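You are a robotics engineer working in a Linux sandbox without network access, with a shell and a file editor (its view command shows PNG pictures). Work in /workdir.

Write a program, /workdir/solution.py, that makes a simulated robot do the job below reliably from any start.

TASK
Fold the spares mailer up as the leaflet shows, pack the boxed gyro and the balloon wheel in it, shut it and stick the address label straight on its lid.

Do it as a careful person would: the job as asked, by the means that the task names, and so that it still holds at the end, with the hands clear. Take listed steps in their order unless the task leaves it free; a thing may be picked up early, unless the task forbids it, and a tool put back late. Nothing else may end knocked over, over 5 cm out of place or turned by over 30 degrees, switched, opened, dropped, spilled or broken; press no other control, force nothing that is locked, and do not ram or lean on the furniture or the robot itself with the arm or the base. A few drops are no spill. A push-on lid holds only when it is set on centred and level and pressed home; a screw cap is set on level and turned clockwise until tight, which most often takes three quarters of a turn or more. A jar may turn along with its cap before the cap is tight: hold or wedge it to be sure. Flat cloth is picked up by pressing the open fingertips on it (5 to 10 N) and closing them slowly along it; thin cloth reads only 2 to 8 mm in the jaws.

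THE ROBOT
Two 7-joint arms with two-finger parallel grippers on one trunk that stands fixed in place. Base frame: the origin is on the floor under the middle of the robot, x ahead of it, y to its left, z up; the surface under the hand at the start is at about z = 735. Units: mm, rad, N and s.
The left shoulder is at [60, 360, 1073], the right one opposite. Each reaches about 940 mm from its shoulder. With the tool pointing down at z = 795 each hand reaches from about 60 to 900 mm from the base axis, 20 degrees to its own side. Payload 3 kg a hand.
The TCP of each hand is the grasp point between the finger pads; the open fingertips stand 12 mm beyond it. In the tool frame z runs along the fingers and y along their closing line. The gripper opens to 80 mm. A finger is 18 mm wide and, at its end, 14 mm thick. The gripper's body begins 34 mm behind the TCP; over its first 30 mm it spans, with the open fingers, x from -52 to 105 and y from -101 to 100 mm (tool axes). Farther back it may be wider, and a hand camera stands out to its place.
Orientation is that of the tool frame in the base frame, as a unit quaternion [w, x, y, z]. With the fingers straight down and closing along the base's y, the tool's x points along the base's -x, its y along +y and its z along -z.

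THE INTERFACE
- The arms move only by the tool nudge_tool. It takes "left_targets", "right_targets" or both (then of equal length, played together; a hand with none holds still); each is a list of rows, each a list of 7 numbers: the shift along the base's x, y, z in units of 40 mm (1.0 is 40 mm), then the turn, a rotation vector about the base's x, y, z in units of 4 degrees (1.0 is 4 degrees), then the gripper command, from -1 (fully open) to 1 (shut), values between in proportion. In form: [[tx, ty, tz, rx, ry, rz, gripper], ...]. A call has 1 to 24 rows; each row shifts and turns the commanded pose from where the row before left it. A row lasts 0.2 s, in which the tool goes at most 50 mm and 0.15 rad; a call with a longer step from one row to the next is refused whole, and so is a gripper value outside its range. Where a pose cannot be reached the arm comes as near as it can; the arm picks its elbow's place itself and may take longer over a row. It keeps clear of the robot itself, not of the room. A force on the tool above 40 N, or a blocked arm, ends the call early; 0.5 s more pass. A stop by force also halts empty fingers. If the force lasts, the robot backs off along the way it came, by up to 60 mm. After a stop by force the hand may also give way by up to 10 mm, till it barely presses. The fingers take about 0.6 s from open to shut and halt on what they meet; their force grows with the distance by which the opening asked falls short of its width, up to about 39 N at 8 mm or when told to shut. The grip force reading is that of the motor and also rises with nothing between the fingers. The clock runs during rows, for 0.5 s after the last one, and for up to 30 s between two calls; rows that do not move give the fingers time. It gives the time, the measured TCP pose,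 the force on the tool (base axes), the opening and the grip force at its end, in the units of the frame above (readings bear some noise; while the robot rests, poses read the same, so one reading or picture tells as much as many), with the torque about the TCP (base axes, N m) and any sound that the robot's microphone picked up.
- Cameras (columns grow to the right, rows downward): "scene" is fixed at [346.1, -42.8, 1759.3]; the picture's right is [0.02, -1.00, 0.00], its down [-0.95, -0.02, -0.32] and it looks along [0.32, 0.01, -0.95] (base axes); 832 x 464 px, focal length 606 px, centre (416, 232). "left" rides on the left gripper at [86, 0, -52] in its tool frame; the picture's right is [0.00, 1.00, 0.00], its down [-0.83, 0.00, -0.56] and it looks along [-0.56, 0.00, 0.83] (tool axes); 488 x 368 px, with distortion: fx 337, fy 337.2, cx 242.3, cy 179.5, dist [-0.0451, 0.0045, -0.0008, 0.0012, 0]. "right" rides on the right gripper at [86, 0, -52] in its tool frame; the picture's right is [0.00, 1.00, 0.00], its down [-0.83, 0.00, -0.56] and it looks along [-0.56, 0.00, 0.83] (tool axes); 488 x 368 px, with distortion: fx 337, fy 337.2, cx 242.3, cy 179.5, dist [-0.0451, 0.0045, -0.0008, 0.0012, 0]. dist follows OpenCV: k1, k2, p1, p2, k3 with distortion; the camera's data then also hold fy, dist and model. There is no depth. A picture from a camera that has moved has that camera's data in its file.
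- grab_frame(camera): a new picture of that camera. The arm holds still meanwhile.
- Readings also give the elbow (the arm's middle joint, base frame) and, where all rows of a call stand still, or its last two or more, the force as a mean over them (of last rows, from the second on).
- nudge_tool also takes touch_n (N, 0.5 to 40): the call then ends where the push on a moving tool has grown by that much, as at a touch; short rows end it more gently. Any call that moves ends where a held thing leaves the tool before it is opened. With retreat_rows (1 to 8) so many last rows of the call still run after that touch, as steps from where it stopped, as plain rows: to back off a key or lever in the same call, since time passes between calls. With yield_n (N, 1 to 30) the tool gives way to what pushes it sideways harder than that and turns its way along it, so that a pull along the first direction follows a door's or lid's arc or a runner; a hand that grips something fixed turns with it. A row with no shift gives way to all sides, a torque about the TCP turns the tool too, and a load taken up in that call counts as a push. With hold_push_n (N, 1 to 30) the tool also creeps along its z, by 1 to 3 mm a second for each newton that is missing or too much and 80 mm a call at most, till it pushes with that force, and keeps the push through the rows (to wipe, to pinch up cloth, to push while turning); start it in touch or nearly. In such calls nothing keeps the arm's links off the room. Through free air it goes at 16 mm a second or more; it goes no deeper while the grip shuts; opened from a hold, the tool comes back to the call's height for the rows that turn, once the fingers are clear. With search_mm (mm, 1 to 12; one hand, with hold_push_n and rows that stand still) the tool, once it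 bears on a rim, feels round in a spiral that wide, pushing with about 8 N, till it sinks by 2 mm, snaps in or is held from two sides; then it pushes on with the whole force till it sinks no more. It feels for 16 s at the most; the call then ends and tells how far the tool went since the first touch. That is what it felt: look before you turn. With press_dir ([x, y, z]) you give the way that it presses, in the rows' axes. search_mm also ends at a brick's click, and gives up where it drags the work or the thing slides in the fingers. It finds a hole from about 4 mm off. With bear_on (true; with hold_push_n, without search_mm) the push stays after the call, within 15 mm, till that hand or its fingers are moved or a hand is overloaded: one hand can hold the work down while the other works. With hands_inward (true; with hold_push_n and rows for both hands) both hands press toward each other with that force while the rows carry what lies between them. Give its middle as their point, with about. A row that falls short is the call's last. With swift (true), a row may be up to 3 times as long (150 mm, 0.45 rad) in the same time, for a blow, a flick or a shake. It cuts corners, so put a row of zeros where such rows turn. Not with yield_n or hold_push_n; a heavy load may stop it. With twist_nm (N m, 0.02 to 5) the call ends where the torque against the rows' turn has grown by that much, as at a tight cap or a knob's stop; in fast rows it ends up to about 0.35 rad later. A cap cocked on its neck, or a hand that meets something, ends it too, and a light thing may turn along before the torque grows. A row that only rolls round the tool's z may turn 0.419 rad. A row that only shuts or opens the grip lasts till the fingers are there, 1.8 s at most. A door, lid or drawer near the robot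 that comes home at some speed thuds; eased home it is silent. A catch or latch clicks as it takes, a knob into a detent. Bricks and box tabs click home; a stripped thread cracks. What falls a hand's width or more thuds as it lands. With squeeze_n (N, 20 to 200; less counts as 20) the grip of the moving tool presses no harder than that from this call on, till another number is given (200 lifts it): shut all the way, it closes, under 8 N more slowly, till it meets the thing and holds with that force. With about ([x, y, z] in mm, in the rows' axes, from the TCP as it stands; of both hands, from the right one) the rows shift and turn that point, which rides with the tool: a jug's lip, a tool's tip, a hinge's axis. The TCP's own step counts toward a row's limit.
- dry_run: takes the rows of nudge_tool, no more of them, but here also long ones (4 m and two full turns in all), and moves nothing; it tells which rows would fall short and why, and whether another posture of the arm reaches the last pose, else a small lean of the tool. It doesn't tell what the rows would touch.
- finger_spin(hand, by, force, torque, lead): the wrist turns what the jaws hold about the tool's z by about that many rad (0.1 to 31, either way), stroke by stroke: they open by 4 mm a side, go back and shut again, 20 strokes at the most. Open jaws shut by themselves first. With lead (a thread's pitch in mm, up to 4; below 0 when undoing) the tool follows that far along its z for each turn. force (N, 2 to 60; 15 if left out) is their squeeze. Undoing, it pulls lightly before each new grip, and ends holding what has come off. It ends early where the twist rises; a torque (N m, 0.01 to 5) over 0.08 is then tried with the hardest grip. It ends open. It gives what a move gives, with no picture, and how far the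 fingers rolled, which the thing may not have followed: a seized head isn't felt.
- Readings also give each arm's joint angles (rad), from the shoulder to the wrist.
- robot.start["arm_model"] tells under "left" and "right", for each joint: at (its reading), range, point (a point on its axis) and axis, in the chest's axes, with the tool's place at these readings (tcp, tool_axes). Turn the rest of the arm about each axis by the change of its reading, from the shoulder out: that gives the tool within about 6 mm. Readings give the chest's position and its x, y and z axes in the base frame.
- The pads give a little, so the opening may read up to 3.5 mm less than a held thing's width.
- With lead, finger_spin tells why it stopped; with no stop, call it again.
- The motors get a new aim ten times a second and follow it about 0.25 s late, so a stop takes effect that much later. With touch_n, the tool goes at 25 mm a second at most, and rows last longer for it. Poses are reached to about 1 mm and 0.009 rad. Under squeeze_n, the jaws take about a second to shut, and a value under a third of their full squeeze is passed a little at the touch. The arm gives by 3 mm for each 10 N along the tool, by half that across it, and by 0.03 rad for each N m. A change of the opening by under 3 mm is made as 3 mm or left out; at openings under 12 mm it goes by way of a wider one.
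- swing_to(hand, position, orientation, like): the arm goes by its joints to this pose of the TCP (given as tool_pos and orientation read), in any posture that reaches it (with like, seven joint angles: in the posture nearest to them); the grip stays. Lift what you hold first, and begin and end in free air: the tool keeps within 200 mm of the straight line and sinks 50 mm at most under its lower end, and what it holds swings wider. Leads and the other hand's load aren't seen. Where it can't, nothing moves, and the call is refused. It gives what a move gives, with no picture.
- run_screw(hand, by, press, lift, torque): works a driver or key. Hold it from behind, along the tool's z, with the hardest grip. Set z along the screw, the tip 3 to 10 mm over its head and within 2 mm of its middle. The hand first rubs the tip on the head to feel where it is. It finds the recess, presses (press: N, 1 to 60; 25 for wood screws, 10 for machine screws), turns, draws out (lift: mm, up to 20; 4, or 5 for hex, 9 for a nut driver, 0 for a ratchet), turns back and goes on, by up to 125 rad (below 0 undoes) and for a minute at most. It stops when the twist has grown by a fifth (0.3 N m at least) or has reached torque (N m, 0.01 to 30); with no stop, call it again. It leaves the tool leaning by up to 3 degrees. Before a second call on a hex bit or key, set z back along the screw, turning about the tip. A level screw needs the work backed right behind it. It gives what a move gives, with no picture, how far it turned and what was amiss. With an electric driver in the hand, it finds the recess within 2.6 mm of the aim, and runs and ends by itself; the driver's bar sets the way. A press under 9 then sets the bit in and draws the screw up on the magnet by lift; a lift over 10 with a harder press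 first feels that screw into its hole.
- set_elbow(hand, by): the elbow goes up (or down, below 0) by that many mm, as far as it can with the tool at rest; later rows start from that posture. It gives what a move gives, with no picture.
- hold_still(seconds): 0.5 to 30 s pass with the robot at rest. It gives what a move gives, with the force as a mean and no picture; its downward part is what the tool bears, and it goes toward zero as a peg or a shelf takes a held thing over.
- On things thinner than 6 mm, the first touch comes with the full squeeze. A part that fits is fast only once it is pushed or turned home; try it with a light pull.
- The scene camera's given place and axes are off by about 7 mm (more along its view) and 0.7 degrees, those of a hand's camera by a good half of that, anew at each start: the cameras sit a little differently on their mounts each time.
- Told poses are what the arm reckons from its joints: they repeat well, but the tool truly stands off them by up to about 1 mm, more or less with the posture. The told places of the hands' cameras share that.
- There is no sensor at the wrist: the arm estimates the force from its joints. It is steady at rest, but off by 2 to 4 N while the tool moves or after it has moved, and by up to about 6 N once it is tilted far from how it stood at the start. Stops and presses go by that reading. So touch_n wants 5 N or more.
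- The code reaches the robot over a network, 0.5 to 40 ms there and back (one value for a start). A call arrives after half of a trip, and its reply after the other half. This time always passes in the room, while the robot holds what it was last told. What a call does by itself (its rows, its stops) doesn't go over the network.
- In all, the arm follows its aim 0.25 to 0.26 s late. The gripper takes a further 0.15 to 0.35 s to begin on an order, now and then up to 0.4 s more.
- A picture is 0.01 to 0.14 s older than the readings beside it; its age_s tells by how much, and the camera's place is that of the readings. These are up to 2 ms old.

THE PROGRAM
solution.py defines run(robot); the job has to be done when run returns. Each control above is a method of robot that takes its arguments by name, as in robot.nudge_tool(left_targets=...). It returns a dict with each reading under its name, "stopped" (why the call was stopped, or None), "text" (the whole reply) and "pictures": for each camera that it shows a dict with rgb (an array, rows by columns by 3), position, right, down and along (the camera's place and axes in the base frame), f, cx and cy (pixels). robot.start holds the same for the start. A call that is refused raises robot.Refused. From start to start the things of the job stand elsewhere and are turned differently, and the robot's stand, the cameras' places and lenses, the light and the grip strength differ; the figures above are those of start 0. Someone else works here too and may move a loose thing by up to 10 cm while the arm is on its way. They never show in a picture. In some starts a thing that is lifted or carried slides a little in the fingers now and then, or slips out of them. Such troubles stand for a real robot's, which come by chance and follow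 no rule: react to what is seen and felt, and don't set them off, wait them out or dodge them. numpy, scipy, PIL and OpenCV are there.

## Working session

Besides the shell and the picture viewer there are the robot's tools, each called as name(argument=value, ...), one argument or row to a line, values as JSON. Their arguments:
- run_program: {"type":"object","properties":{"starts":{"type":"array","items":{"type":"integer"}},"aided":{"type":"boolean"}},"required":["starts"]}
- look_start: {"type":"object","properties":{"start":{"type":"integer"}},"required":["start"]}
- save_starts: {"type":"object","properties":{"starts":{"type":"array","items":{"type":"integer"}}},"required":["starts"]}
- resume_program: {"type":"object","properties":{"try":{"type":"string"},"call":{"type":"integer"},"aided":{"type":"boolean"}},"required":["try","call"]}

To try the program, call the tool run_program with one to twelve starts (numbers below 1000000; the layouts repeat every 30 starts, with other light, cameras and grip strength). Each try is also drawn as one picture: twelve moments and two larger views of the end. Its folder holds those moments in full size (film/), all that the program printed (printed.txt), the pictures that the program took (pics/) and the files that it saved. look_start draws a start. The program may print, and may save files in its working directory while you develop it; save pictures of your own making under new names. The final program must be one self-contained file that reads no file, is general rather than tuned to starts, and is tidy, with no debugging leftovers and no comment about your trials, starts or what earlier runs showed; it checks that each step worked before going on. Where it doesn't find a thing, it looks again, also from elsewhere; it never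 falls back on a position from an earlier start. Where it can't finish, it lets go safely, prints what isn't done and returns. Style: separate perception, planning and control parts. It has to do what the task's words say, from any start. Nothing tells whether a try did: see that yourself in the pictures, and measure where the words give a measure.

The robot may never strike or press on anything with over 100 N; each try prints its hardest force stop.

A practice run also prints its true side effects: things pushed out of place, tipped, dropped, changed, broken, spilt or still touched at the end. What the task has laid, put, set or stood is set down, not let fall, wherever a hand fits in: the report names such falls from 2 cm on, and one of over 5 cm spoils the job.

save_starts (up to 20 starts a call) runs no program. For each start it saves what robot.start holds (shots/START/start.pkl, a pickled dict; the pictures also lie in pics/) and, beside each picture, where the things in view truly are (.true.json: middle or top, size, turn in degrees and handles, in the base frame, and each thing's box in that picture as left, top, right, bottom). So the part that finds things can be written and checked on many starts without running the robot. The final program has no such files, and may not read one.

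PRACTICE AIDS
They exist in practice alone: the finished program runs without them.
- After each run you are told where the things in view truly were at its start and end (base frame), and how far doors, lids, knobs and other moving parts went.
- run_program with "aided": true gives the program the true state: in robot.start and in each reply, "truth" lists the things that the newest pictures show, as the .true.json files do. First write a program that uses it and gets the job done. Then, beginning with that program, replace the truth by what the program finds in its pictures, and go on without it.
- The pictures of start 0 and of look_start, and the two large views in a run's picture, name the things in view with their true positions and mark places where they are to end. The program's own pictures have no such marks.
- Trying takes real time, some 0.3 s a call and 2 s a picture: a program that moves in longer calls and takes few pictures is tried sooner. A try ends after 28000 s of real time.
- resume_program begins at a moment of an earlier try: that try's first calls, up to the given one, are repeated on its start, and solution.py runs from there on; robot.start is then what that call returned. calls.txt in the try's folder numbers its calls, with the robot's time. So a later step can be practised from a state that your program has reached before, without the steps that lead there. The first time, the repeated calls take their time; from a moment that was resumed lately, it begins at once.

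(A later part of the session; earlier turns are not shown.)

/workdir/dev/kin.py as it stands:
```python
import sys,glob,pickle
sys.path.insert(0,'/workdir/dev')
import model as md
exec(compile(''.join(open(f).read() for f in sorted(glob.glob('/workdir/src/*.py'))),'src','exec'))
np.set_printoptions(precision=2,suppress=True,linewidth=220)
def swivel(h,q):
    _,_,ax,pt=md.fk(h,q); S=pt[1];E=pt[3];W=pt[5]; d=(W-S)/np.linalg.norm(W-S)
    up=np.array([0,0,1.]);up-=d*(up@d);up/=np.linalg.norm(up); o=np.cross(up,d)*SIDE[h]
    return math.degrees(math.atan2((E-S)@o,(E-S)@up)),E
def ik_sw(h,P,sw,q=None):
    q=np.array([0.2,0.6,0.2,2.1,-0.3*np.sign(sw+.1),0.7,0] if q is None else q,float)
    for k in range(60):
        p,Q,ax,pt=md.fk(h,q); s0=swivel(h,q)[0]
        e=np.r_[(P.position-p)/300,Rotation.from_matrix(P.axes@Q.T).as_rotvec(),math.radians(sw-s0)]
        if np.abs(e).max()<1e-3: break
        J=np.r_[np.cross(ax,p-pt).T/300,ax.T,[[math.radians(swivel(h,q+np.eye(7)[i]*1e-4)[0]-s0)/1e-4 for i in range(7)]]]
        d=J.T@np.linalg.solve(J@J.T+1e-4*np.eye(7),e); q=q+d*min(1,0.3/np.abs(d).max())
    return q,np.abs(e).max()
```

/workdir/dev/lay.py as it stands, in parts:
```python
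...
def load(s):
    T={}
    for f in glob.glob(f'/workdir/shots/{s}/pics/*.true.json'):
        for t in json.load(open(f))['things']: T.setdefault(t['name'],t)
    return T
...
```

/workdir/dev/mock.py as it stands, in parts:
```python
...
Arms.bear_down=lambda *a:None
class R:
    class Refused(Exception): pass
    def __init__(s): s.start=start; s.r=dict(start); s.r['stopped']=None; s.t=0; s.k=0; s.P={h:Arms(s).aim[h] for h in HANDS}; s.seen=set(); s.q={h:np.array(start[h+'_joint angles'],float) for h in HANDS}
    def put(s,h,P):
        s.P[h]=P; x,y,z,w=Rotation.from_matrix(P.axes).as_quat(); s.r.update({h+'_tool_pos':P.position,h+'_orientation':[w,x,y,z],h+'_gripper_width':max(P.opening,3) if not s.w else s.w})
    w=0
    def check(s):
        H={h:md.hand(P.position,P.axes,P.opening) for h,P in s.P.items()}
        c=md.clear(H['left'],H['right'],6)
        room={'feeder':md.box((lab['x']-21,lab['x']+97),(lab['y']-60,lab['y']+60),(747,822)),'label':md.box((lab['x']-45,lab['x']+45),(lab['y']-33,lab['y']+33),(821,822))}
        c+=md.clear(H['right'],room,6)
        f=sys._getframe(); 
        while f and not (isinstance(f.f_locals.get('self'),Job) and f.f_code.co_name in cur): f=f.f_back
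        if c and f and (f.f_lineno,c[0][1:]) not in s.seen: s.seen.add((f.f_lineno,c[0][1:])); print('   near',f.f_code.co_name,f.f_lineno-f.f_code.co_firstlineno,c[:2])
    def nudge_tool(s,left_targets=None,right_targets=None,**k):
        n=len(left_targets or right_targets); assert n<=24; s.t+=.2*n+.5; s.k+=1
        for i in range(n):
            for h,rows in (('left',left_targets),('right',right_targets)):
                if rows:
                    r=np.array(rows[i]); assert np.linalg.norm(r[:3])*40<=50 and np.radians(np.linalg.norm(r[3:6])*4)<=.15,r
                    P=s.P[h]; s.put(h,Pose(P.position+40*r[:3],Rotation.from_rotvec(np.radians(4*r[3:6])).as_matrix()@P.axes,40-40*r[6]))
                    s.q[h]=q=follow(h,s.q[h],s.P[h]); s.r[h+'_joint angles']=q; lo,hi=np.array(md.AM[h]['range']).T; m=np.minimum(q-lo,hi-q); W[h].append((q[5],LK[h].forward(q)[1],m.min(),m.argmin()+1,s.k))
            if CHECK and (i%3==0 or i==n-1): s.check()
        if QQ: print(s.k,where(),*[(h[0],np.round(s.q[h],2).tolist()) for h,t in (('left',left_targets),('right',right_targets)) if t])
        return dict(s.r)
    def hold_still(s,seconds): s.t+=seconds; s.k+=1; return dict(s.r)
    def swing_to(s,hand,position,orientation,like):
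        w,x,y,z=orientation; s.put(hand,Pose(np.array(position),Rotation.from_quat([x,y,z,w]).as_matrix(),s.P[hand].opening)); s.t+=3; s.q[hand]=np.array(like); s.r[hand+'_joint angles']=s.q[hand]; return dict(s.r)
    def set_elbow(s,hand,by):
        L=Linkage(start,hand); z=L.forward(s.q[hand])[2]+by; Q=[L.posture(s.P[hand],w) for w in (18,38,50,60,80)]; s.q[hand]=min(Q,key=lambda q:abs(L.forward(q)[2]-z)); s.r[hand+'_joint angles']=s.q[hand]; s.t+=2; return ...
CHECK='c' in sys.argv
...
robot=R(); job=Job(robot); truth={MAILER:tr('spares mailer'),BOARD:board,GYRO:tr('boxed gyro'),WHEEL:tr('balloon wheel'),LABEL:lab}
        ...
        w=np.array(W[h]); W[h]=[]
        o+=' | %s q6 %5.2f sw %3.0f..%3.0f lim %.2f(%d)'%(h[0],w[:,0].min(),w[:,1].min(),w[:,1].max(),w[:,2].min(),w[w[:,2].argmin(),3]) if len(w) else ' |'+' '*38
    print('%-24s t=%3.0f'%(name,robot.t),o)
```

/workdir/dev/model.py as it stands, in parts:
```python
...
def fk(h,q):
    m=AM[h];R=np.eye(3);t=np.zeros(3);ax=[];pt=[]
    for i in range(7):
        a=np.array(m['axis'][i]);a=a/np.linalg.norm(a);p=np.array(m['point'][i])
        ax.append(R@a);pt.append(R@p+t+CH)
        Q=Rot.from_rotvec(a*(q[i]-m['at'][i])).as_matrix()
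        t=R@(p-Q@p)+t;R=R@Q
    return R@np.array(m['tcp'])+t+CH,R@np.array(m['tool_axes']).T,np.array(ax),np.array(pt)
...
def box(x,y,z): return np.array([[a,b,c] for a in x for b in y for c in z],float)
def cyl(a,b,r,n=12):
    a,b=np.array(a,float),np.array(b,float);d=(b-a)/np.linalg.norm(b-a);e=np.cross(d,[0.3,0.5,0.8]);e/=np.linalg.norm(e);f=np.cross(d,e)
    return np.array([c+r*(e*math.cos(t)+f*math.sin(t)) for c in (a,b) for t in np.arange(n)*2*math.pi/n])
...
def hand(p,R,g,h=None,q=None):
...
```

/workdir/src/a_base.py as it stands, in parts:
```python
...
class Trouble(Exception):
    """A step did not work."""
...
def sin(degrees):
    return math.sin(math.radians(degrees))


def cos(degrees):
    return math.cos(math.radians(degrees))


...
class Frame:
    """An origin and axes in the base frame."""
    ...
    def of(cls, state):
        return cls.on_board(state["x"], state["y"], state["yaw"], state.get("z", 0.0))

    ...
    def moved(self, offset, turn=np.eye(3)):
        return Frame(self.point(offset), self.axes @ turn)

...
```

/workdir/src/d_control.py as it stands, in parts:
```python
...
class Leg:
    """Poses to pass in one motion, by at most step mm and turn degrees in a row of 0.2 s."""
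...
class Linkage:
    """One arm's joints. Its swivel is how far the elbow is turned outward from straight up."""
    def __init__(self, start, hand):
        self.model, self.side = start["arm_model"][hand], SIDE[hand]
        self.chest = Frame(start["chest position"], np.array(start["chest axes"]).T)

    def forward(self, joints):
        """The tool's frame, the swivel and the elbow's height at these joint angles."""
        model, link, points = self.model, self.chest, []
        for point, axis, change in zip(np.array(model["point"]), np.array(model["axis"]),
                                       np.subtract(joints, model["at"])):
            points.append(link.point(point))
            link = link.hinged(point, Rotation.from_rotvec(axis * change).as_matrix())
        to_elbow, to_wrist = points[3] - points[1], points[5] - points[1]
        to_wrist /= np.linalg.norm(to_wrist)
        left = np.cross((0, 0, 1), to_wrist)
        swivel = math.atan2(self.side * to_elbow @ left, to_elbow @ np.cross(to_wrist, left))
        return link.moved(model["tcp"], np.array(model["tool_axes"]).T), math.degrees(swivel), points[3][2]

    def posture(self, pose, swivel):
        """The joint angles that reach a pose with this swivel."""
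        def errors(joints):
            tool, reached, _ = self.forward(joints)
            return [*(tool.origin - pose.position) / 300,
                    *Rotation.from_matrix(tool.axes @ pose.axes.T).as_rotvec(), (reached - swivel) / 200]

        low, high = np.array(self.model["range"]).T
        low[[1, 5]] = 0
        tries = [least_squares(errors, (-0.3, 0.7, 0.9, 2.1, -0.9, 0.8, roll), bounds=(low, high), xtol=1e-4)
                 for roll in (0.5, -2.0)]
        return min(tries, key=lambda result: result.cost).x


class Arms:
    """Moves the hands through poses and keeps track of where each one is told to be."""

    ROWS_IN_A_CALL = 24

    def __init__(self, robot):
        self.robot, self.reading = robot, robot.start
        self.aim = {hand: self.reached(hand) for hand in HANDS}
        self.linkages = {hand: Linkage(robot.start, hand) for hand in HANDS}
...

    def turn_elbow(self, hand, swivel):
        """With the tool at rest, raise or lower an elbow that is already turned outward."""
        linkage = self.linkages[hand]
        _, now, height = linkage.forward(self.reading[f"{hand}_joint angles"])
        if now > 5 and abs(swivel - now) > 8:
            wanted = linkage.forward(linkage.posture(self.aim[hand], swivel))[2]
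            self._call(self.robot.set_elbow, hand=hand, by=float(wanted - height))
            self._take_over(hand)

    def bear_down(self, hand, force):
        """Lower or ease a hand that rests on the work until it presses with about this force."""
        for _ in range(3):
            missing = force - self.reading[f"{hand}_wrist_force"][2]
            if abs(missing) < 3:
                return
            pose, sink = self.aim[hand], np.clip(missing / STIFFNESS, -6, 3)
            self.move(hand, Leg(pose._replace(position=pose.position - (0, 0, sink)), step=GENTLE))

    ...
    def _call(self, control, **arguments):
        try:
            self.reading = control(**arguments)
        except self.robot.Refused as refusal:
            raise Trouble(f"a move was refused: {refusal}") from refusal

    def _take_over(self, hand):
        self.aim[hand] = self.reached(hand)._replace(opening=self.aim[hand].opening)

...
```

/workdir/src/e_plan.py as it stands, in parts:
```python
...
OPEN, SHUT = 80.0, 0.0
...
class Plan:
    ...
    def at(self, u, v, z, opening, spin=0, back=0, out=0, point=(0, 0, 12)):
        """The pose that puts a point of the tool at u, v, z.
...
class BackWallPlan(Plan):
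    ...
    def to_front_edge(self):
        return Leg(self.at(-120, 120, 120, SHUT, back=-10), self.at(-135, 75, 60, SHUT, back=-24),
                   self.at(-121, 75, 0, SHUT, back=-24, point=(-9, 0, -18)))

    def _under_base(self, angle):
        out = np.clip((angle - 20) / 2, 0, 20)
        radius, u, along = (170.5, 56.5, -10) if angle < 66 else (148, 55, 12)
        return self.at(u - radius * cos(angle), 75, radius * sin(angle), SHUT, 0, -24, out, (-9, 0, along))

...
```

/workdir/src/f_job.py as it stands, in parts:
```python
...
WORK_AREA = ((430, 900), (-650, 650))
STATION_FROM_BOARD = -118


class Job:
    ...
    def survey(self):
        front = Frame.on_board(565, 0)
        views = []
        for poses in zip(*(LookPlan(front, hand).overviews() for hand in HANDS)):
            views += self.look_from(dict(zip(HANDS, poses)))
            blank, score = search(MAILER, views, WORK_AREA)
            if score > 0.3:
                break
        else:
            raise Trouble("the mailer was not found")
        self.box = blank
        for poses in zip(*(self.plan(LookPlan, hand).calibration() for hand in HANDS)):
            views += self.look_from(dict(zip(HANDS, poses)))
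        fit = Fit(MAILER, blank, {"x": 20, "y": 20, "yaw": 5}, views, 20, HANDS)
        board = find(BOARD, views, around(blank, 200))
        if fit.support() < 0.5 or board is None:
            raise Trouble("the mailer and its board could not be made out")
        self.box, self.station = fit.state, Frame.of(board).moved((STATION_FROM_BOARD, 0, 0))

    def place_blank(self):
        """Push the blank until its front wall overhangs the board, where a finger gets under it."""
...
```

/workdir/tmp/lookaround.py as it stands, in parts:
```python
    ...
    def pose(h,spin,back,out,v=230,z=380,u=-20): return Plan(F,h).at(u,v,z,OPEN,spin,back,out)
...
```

```bash
cd /workdir; python3 - <<'E'
p='src/d_control.py'; s=open(p).read()
a=s.index('    def forward(self, joints):'); b=s.index('    def posture(self')
s=s[:a]+s[a:b].replace("the swivel and the elbow's height at","the swivel and the elbow's place at").replace("points[3][2]","points[3]")+s[b:]
a=s.index('    def posture(self'); b=s.index('class Arms:')
s=s[:a]+'''    def posture(self, pose, swivel):
        """The joint angles that reach a pose with this swivel, or with as much as there is room for."""
        def errors(joints):
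            tool, reached, elbow = self.forward(joints)
            return [*(tool.origin - pose.position) / 30,
                    *Rotation.from_matrix(tool.axes @ pose.axes.T).as_rotvec() * 10,
                    (reached - swivel) / 200, max(0, self.side * elbow[1] - self.room) / 30]

        low, high = np.array(self.model["range"]).T
        low[[1, 5]] = 0
        tries = [least_squares(errors, (-0.3, 0.7, 0.9, 2.1, -0.9, 0.8, roll), bounds=(low, high), xtol=1e-4)
                 for roll in (0.5, -2.0)]
        return min(tries, key=lambda result: result.cost).x


'''+s[b:]
s=s.replace('''        self.chest = Frame(start["chest position"], np.array(start["chest axes"]).T)
''','''        self.chest = Frame(start["chest position"], np.array(start["chest axes"]).T)
        self.room = math.inf
''')
a=s.index('    def turn_elbow(self'); b=s.index('    def bear_down(')
s=s[:a]+'''    def turn_elbow(self, hand, swivel):
        """With the tool at rest, raise or lower an elbow that is already turned outward."""
        linkage = self.linkages[hand]
        _, now, elbow = linkage.forward(self.reading[f"{hand}_joint angles"])
        _, swivel, wanted = linkage.forward(linkage.posture(self.aim[hand], swivel))
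        if now > 5 and abs(swivel - now) > 6:
            self._call(self.robot.set_elbow, hand=hand, by=float(wanted[2] - elbow[2]))
            self._settle(hand)

'''+s[b:]
s=s.replace('''        self._take_over(hand)
        if self.reading["stopped"]:
            raise Trouble(f"the {hand} arm {self.reading['stopped']}")
''','''        self._settle(hand)

    def _settle(self, hand):
        self._take_over(hand)
        if self.reading["stopped"]:
            raise Trouble(f"the {hand} arm {self.reading['stopped'].split(';')[0]}")
''')
open(p,'w').write(s)
p='src/f_job.py'; s=open(p).read()
s=s.replace('''        self.box, self.station = fit.state, Frame.of(board).moved((STATION_FROM_BOARD, 0, 0))
''','''        self.box, self.station = fit.state, Frame.of(board).moved((STATION_FROM_BOARD, 0, 0))
        self.arms.linkages["left"].room = board["y"] + ELBOW_ROOM
''').replace("STATION_FROM_BOARD = -118\n","STATION_FROM_BOARD = -118\nELBOW_ROOM = 465\n")
open(p,'w').write(s)
p='src/e_plan.py'; s=open(p).read()
s=s.replace('''        return Leg(self.at(-120, 120, 120, SHUT, back=-10), self.at(-135, 75, 60, SHUT, back=-24),
                   self.at(-121, 75, 0, SHUT, back=-24, point=(-9, 0, -18)))''','''        return Leg(self.at(-120, 120, 120, SHUT, 30, -10), self.at(-140, 75, 60, SHUT, 30, -24),
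                   self.at(-121, 75, 0, SHUT, 30, -24, point=(-9, 12, -18)))''')
s=s.replace('''        return self.at(u - radius * cos(angle), 75, radius * sin(angle), SHUT, 0, -24, out, (-9, 0, along))''','''        spin = np.interp(angle, (20, 60), (30, 0))
        return self.at(u - radius * cos(angle), 75, radius * sin(angle), SHUT, spin, -24, out,
                       (-9, 12 * (spin > 0), along))''')
open(p,'w').write(s)

p='dev/mock.py'; s=open(p).read()
s=s.replace("W[h].append((q[5],LK[h].forward(q)[1],m.min(),m.argmin()+1,s.k))","W[h].append((q[5],LK[h].forward(q)[1],m.min(),m.argmin()+1,s.k,shelf(h,q)))")
s=s.replace("class R:","""def shelf(h,q):
    if h=='right': return 999
    p,Q,ax,pt=md.fk(h,q); Y=board['y']+620; out=[]
    for c,a,l,r in ((pt[3],ax[3],115,58),(pt[5],ax[5],130,55),(pt[1],ax[1],110,58)):
        if c is pt[1] or np.allclose(c,pt[1]): continue
        out.append(Y-c[1]-l*abs(a[1])-r*math.sqrt(1-a[1]**2))
    out+=[Y-v[:,1].max() for v in md.hand(p,Q,80).values()]
    return min(out)
class R:""",1)
s=s.replace("""L=Linkage(start,hand); z=L.forward(s.q[hand])[2]+by; Q=[L.posture(s.P[hand],w) for w in (18,38,50,60,80)]; s.q[hand]=min(Q,key=lambda q:abs(L.forward(q)[2]-z))""","""s.q[hand]=LAST[0]""")
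s=s.replace("class R:","""LAST=[0]; _po=Linkage.posture
def _pp(s,*a): LAST[0]=_po(s,*a); return LAST[0]
Linkage.posture=_pp
class R:""",1)
s=s.replace("""o+=' | %s q6 %5.2f sw %3.0f..%3.0f lim %.2f(%d)'%(h[0],w[:,0].min(),w[:,1].min(),w[:,1].max(),w[:,2].min(),w[w[:,2].argmin(),3]) if len(w) else ' |'+' '*38""","""o+=' | %s q6 %5.2f sw %3.0f..%3.0f lim %.2f(%d) %s'%(h[0],w[:,0].min(),w[:,1].min(),w[:,1].max(),w[:,2].min(),w[w[:,2].argmin(),3],'shelf %4.0f'%w[:,5].min() if h=='left' else '') if len(w) else ' |'+' '*48""")
s=s.replace("np.round(s.q[h],2).tolist())","np.round(s.q[h],2).tolist(),round(LK[h].forward(s.q[h])[1]),round(shelf(h,s.q[h])))")
open(p,'w').write(s)
E
cd dev; for s in 3 13 0 19; do python3 mock.py $s | cut -c1-82; done
```

```text
finding the things       t= 10  | l q6  0.78 sw  -0..  6 lim 0.79(4) shelf   14 | 
placing the blank        t= 24  | l q6  0.53 sw  -6..  3 lim 0.06(7) shelf   65 | 
raising the back wall    t= 61  | l q6 -0.10 sw -26..  2 lim 0.00(3) shelf   20 | 
creasing the back wall   t= 96  | l q6  0.34 sw -30.. -8 lim 0.35(3) shelf  111 | 
raising the front wall   t=115  | l q6  0.03 sw -22.. -9 lim 0.00(3) shelf  114 | 
folding the right ears   t=162  |                                                 
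locking the right wall   t=200  |                                                 
changing hands           t=209  | l q6  0.58 sw  -9.. -6 lim 0.00(3) shelf  103 | 
folding the left ears    t=255  | l q6 -0.09 sw -41.. -6 lim 0.00(3) shelf  106 | 
locking the left wall    t=291  | l q6  0.64 sw -42..-20 lim 0.30(3) shelf  176 | 
letting go of the tray   t=301  | l q6  0.80 sw -21..-14 lim 0.65(3) shelf  120 | 
packing the gyro         t=320  | l q6  0.63 sw -38..-19 lim 0.30(3) shelf  127 | 
packing the wheel        t=335  | l q6  0.58 sw -33..-24 lim 0.44(3) shelf  130 | 
creasing the wings       t=388  | l q6  0.72 sw -25..-11 lim 0.01(3) shelf   97 | 
shutting the lid         t=422  | l q6  0.50 sw -14.. -8 lim 0.05(3) shelf  106 | 
peeling the label        t=442  |                                                 
sticking the label on    t=495  | l q6  0.73 sw -33..-12 lim 0.00(3) shelf  127 | 
finding the things       t= 10  | l q6  0.72 sw  -2..  5 lim 0.78(4) shelf   94 | 
placing the blank        t= 23  | l q6  0.46 sw  -1..  3 lim 0.13(7) shelf  119 | 
raising the back wall    t= 60  | l q6 -0.20 sw -25.. 13 lim 0.00(3) shelf   30 | 
creasing the back wall   t= 95  | l q6  0.11 sw -18.. -1 lim 0.03(3) shelf  130 | 
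raising the front wall   t=114  | l q6 -0.00 sw -17.. -1 lim 0.00(3) shelf  132 | 
folding the right ears   t=161  |                                                 
locking the right wall   t=199  |                                                 
changing hands           t=208  | l q6  0.48 sw  -8.. -3 lim 0.00(3) shelf  149 | 
folding the left ears    t=254  | l q6 -0.58 sw -13.. -4 lim 0.00(3) shelf  151 | 
locking the left wall    t=290  | l q6 -0.58 sw -15.. -8 lim 0.00(3) shelf   60 | 
letting go of the tray   t=300  | l q6 -0.58 sw  -8.. -5 lim 0.00(3) shelf   79 | 
packing the gyro         t=317  | l q6 -0.58 sw -14..165 lim 0.00(3) shelf -120 | 
packing the wheel        t=332  | l q6  0.40 sw -17.. -4 lim 0.11(3) shelf  125 | 
creasing the wings       t=385  | l q6  0.63 sw -11.. -3 lim 0.00(3) shelf  135 | 
shutting the lid         t=419  | l q6  0.50 sw -11.. -4 lim 0.08(3) shelf  144 | 
peeling the label        t=440  |                                                 
sticking the label on    t=493  | l q6  0.68 sw -26.. -6 lim 0.00(3) shelf  155 | 
finding the things       t= 10  | l q6  0.76 sw  -2..  7 lim 0.69(4) shelf  142 | 
placing the blank        t= 24  | l q6  0.52 sw  -3..  4 lim 0.25(7) shelf  158 | 
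raising the back wall    t= 61  | l q6  0.05 sw  -0.. 27 lim 0.25(7) shelf   33 | 
creasing the back wall   t= 98  | l q6  0.55 sw  23.. 30 lim 0.33(7) shelf   51 | 
raising the front wall   t=118  | l q6  0.60 sw  25.. 44 lim 0.58(4) shelf   33 | 
folding the right ears   t=164  |                                                 
locking the right wall   t=200  |                                                 
changing hands           t=208  | l q6  0.86 sw  40.. 44 lim 0.74(4) shelf   -8 | 
folding the left ears    t=257  | l q6 -0.27 sw -17.. 55 lim 0.30(6) shelf  -34 | 
locking the left wall    t=292  | l q6  0.30 sw  -3.. 21 lim 0.81(4) shelf   87 | 
letting go of the tray   t=303  | l q6  0.72 sw   2..  2 lim 0.77(4) shelf  154 | 
packing the gyro         t=324  | l q6  0.41 sw  -4.. 11 lim 0.76(4) shelf  108 | 
packing the wheel        t=338  | l q6  0.38 sw  -5.. -3 lim 0.77(4) shelf  165 | 
creasing the wings       t=393  | l q6  0.65 sw  -3.. 11 lim 0.80(4) shelf  118 | 
shutting the lid         t=427  | l q6  0.37 sw   2.. 25 lim 0.70(4) shelf   43 | 
peeling the label        t=447  |                                                 
sticking the label on    t=500  | l q6  0.62 sw   1.. 27 lim 0.76(2) shelf   97 | 
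finding the things       t= 10  | l q6  0.68 sw  -2..  3 lim 0.62(4) shelf  214 | 
placing the blank        t= 24  | l q6  0.36 sw   1..  3 lim 0.31(7) shelf  240 | 
raising the back wall    t= 61  | l q6 -0.57 sw -18.. 37 lim 0.00(7) shelf   49 | 
creasing the back wall   t= 98  | l q6  0.43 sw  20.. 39 lim 0.16(7) shelf   55 | 
raising the front wall   t=119  | l q6  0.64 sw  33.. 44 lim 0.27(4) shelf   35 | 
folding the right ears   t=164  |                                                 
locking the right wall   t=200  |                                                 
changing hands           t=210  | l q6  0.81 sw  43.. 44 lim 0.48(4) shelf   24 | 
folding the left ears    t=257  | l q6  0.08 sw  33.. 62 lim 0.40(7) shelf  -11 | 
locking the left wall    t=293  | l q6  0.49 sw  36.. 55 lim 0.61(4) shelf  -11 | 
letting go of the tray   t=303  | l q6  1.02 sw  46.. 56 lim 0.58(4) shelf    1 | 
packing the gyro         t=327  | l q6  0.86 sw  33.. 65 lim 0.39(2) shelf  -14 | 
packing the wheel        t=344  | l q6  0.76 sw  40.. 45 lim 0.60(4) shelf  -12 | 
creasing the wings       t=401  | l q6  0.84 sw  18.. 88 lim 0.12(2) shelf  -32 | 
shutting the lid         t=435  | l q6  0.36 sw  -4.. 35 lim 0.47(4) shelf   48 | 
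peeling the label        t=455  |                                                 
sticking the label on    t=508  | l q6  0.50 sw  -2.. 34 lim 0.50(4) shelf  120 | 
```

```bash
cd /workdir/dev; cat >> model.py <<'E'
def arm_parts(h,q,g=40):
    p,R,ax,pt=fk(h,q); s=1 if h=='right' else -1
    W=pt[5]; z5=pt[5]-pt[4]; f=ax[4]*s; y5=ax[5]*s; t=R[:,2]
    P={}
    P['upper']=cyl(pt[1],pt[2],58,8)
    P['elbow']=cyl(pt[3]-ax[3]*112,pt[3]+ax[3]*112,56,8)
    P['fore']=cyl(W-f*400,W-f*200,56,8)
    P['flat']=np.r_[cyl(W+y5*45,W+y5*128,52,8),cyl(W-f*200,W-f*200+y5*95,45,8)]
    P['l6']=np.r_[cyl(W-y5*56,W+y5*44,50,8),cyl(pt[6]-t*((pt[6]-W)@t)-t*82,pt[6]-t*((pt[6]-W)@t)+t*51,46,8)]
    H=hand(p,R,g)
    for k in ('body','cam','l7','grip','cable','block'): P[k]=H[k]
    return P
def gap2(A,B):
    if (A.min(0)-B.max(0)).max()>60 or (B.min(0)-A.max(0)).max()>60: return 60
    D=(A[:,None]-B[None]).reshape(-1,3);return min(60,float(ConvexHull(D).equations[:,3].max()))
def arms_gap(ql,qr):
    A,B=arm_parts('left',ql),arm_parts('right',qr); hand_=('body','cam','block','cable','grip')
    return min((round(gap2(a,b)),i,j) for i,a in A.items() for j,b in B.items() if not(i in hand_ and j in hand_))
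def shelf_gap(q,by):
    A=arm_parts('left',q); S={'up':box((-200,1500),(by+620,by+1000),(1285,1500)),'low':box((-200,1500),(by+620,by+1000),(878,1060))}
    return min((round(gap2(a,b)),i,j) for i,a in A.items() for j,b in S.items())
E
cat > t15.py <<'E'
from kin import *
for s,by in ((0,-5),(3,-145),(22,-10),(19,95)):
    C=pickle.load(open(f'../runs/061_start{s}/dev.pkl','rb'))['calls']
    for c in C:
        g=md.arms_gap(c['left_joint angles'],c['right_joint angles']); k=md.shelf_gap(c['left_joint angles'],by)
        if g[0]<15 or k[0]<15: print(s,c['n'],c['where'],g,k,(c['stopped'] or '')[:60])
E
python3 t15.py
```

```text
0 27 raise_back_wall:2 (60, 'block', 'elbow') (-2, 'elbow', 'up') stopped (left hand): the arm was blocked (forearm on somethi
3 27 raise_back_wall:2 (60, 'block', 'elbow') (-85, 'elbow', 'up') stopped (left hand): the arm was blocked (forearm on somethi
22 35 raise_back_wall:2 (60, 'block', 'elbow') (-37, 'elbow', 'up') 
22 36 raise_back_wall:2 (60, 'block', 'elbow') (-37, 'elbow', 'up') 
22 37 raise_back_wall:3 (60, 'block', 'elbow') (-40, 'elbow', 'up') stopped (left hand): the arm was blocked; the commanded pose
22 129 change_hands:2 (5, 'flat', 'grip') (60, 'block', 'low') 
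22 130 change_hands:2 (6, 'flat', 'grip') (60, 'block', 'low') 
22 131 change_hands:5 (3, 'flat', 'grip') (60, 'block', 'low') 
22 147 fold_ears:4 (-5, 'flat', 'grip') (60, 'block', 'low') 
22 148 fold_ears:5 (-5, 'flat', 'grip') (60, 'block', 'low') 
22 154 fold_ears:7 (13, 'flat', 'l6') (60, 'block', 'low') 
22 156 fold_ears:8 (-7, 'flat', 'l6') (60, 'block', 'low') 
22 157 fold_ears:8 (-1, 'flat', 'l6') (60, 'block', 'low') 
22 158 fold_ears:8 (0, 'flat', 'l7') (60, 'block', 'low') 
22 169 lock_side_wall:5 (-3, 'flat', 'l6') (60, 'block', 'low') 
22 170 lock_side_wall:5 (-8, 'flat', 'l7') (60, 'block', 'low') 
22 171 lock_side_wall:5 (-2, 'flat', 'l7') (60, 'block', 'low') 
22 173 lock_side_wall:6 (-13, 'flat', 'l6') (60, 'block', 'low') 
22 174 lock_side_wall:6 (-15, 'flat', 'l6') (60, 'block', 'low') stopped in row 3 (right hand): the arm was blocked; the comm
22 175 lock_side_wall:6 (-15, 'flat', 'l7') (60, 'block', 'low') 
19 29 raise_back_wall:3 (60, 'block', 'elbow') (7, 'fore', 'up') 
19 132 fold_ears:4 (60, 'block', 'elbow') (10, 'fore', 'low') 
19 133 fold_ears:4 (60, 'block', 'elbow') (0, 'fore', 'low') 
19 134 fold_ears:4 (60, 'block', 'elbow') (11, 'elbow', 'low') 
19 138 fold_ears:6 (60, 'block', 'elbow') (10, 'elbow', 'low') 
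19 139 fold_ears:6 (60, 'block', 'elbow') (0, 'elbow', 'low') 
19 141 fold_ears:6 (60, 'block', 'elbow') (7, 'elbow', 'low') 
19 144 fold_ears:8 (60, 'block', 'elbow') (11, 'elbow', 'low') 
19 155 lock_side_wall:5 (60, 'block', 'elbow') (-12, 'elbow', 'low') 
19 156 lock_side_wall:5 (60, 'block', 'elbow') (6, 'elbow', 'low') 
19 157 lock_side_wall:5 (60, 'block', 'elbow') (0, 'elbow', 'low') 
19 190 pack:6 (60, 'block', 'elbow') (11, 'elbow', 'low') 
19 191 pack:7 (60, 'block', 'elbow') (11, 'elbow', 'low') 
19 193 pack:9 (60, 'block', 'elbow') (14, 'elbow', 'low') 
19 194 pack:10 (60, 'block', 'elbow') (14, 'elbow', 'low') 
19 195 pack:11 (60, 'block', 'elbow') (14, 'elbow', 'low') 
```

```bash
cd /workdir && ls && wc -l src/*.py dev/*.py
```

```text
__pycache__
build.py
dev
mk.sh
pics
runs
shots
solution.py
src
start0
tmp
tools_mont.py
   197 src/a_base.py
   227 src/b_percep.py
   200 src/d_control.py
   502 src/e_plan.py
   328 src/f_job.py
    19 dev/cam.py
    18 dev/chk.py
    70 dev/hooks.py
    21 dev/ikscan.py
    18 dev/kin.py
    14 dev/lay.py
    74 dev/lib0.py
   120 dev/lib1.py
   121 dev/lib2.py
    50 dev/lib3.py
    85 dev/mock.py
   117 dev/model.py
    11 dev/mont.py
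    20 dev/pt.py
    13 dev/run.py
    19 dev/t1.py
    13 dev/t10.py
    11 dev/t11.py
    11 dev/t12.py
    27 dev/t13.py
    19 dev/t14.py
     6 dev/t15.py
    24 dev/t2.py
    16 dev/t3.py
    16 dev/t4.py
     8 dev/t5.py
    30 dev/t6.py
    15 dev/t7.py
    13 dev/t8.py
    16 dev/t9.py
  2469 total
```

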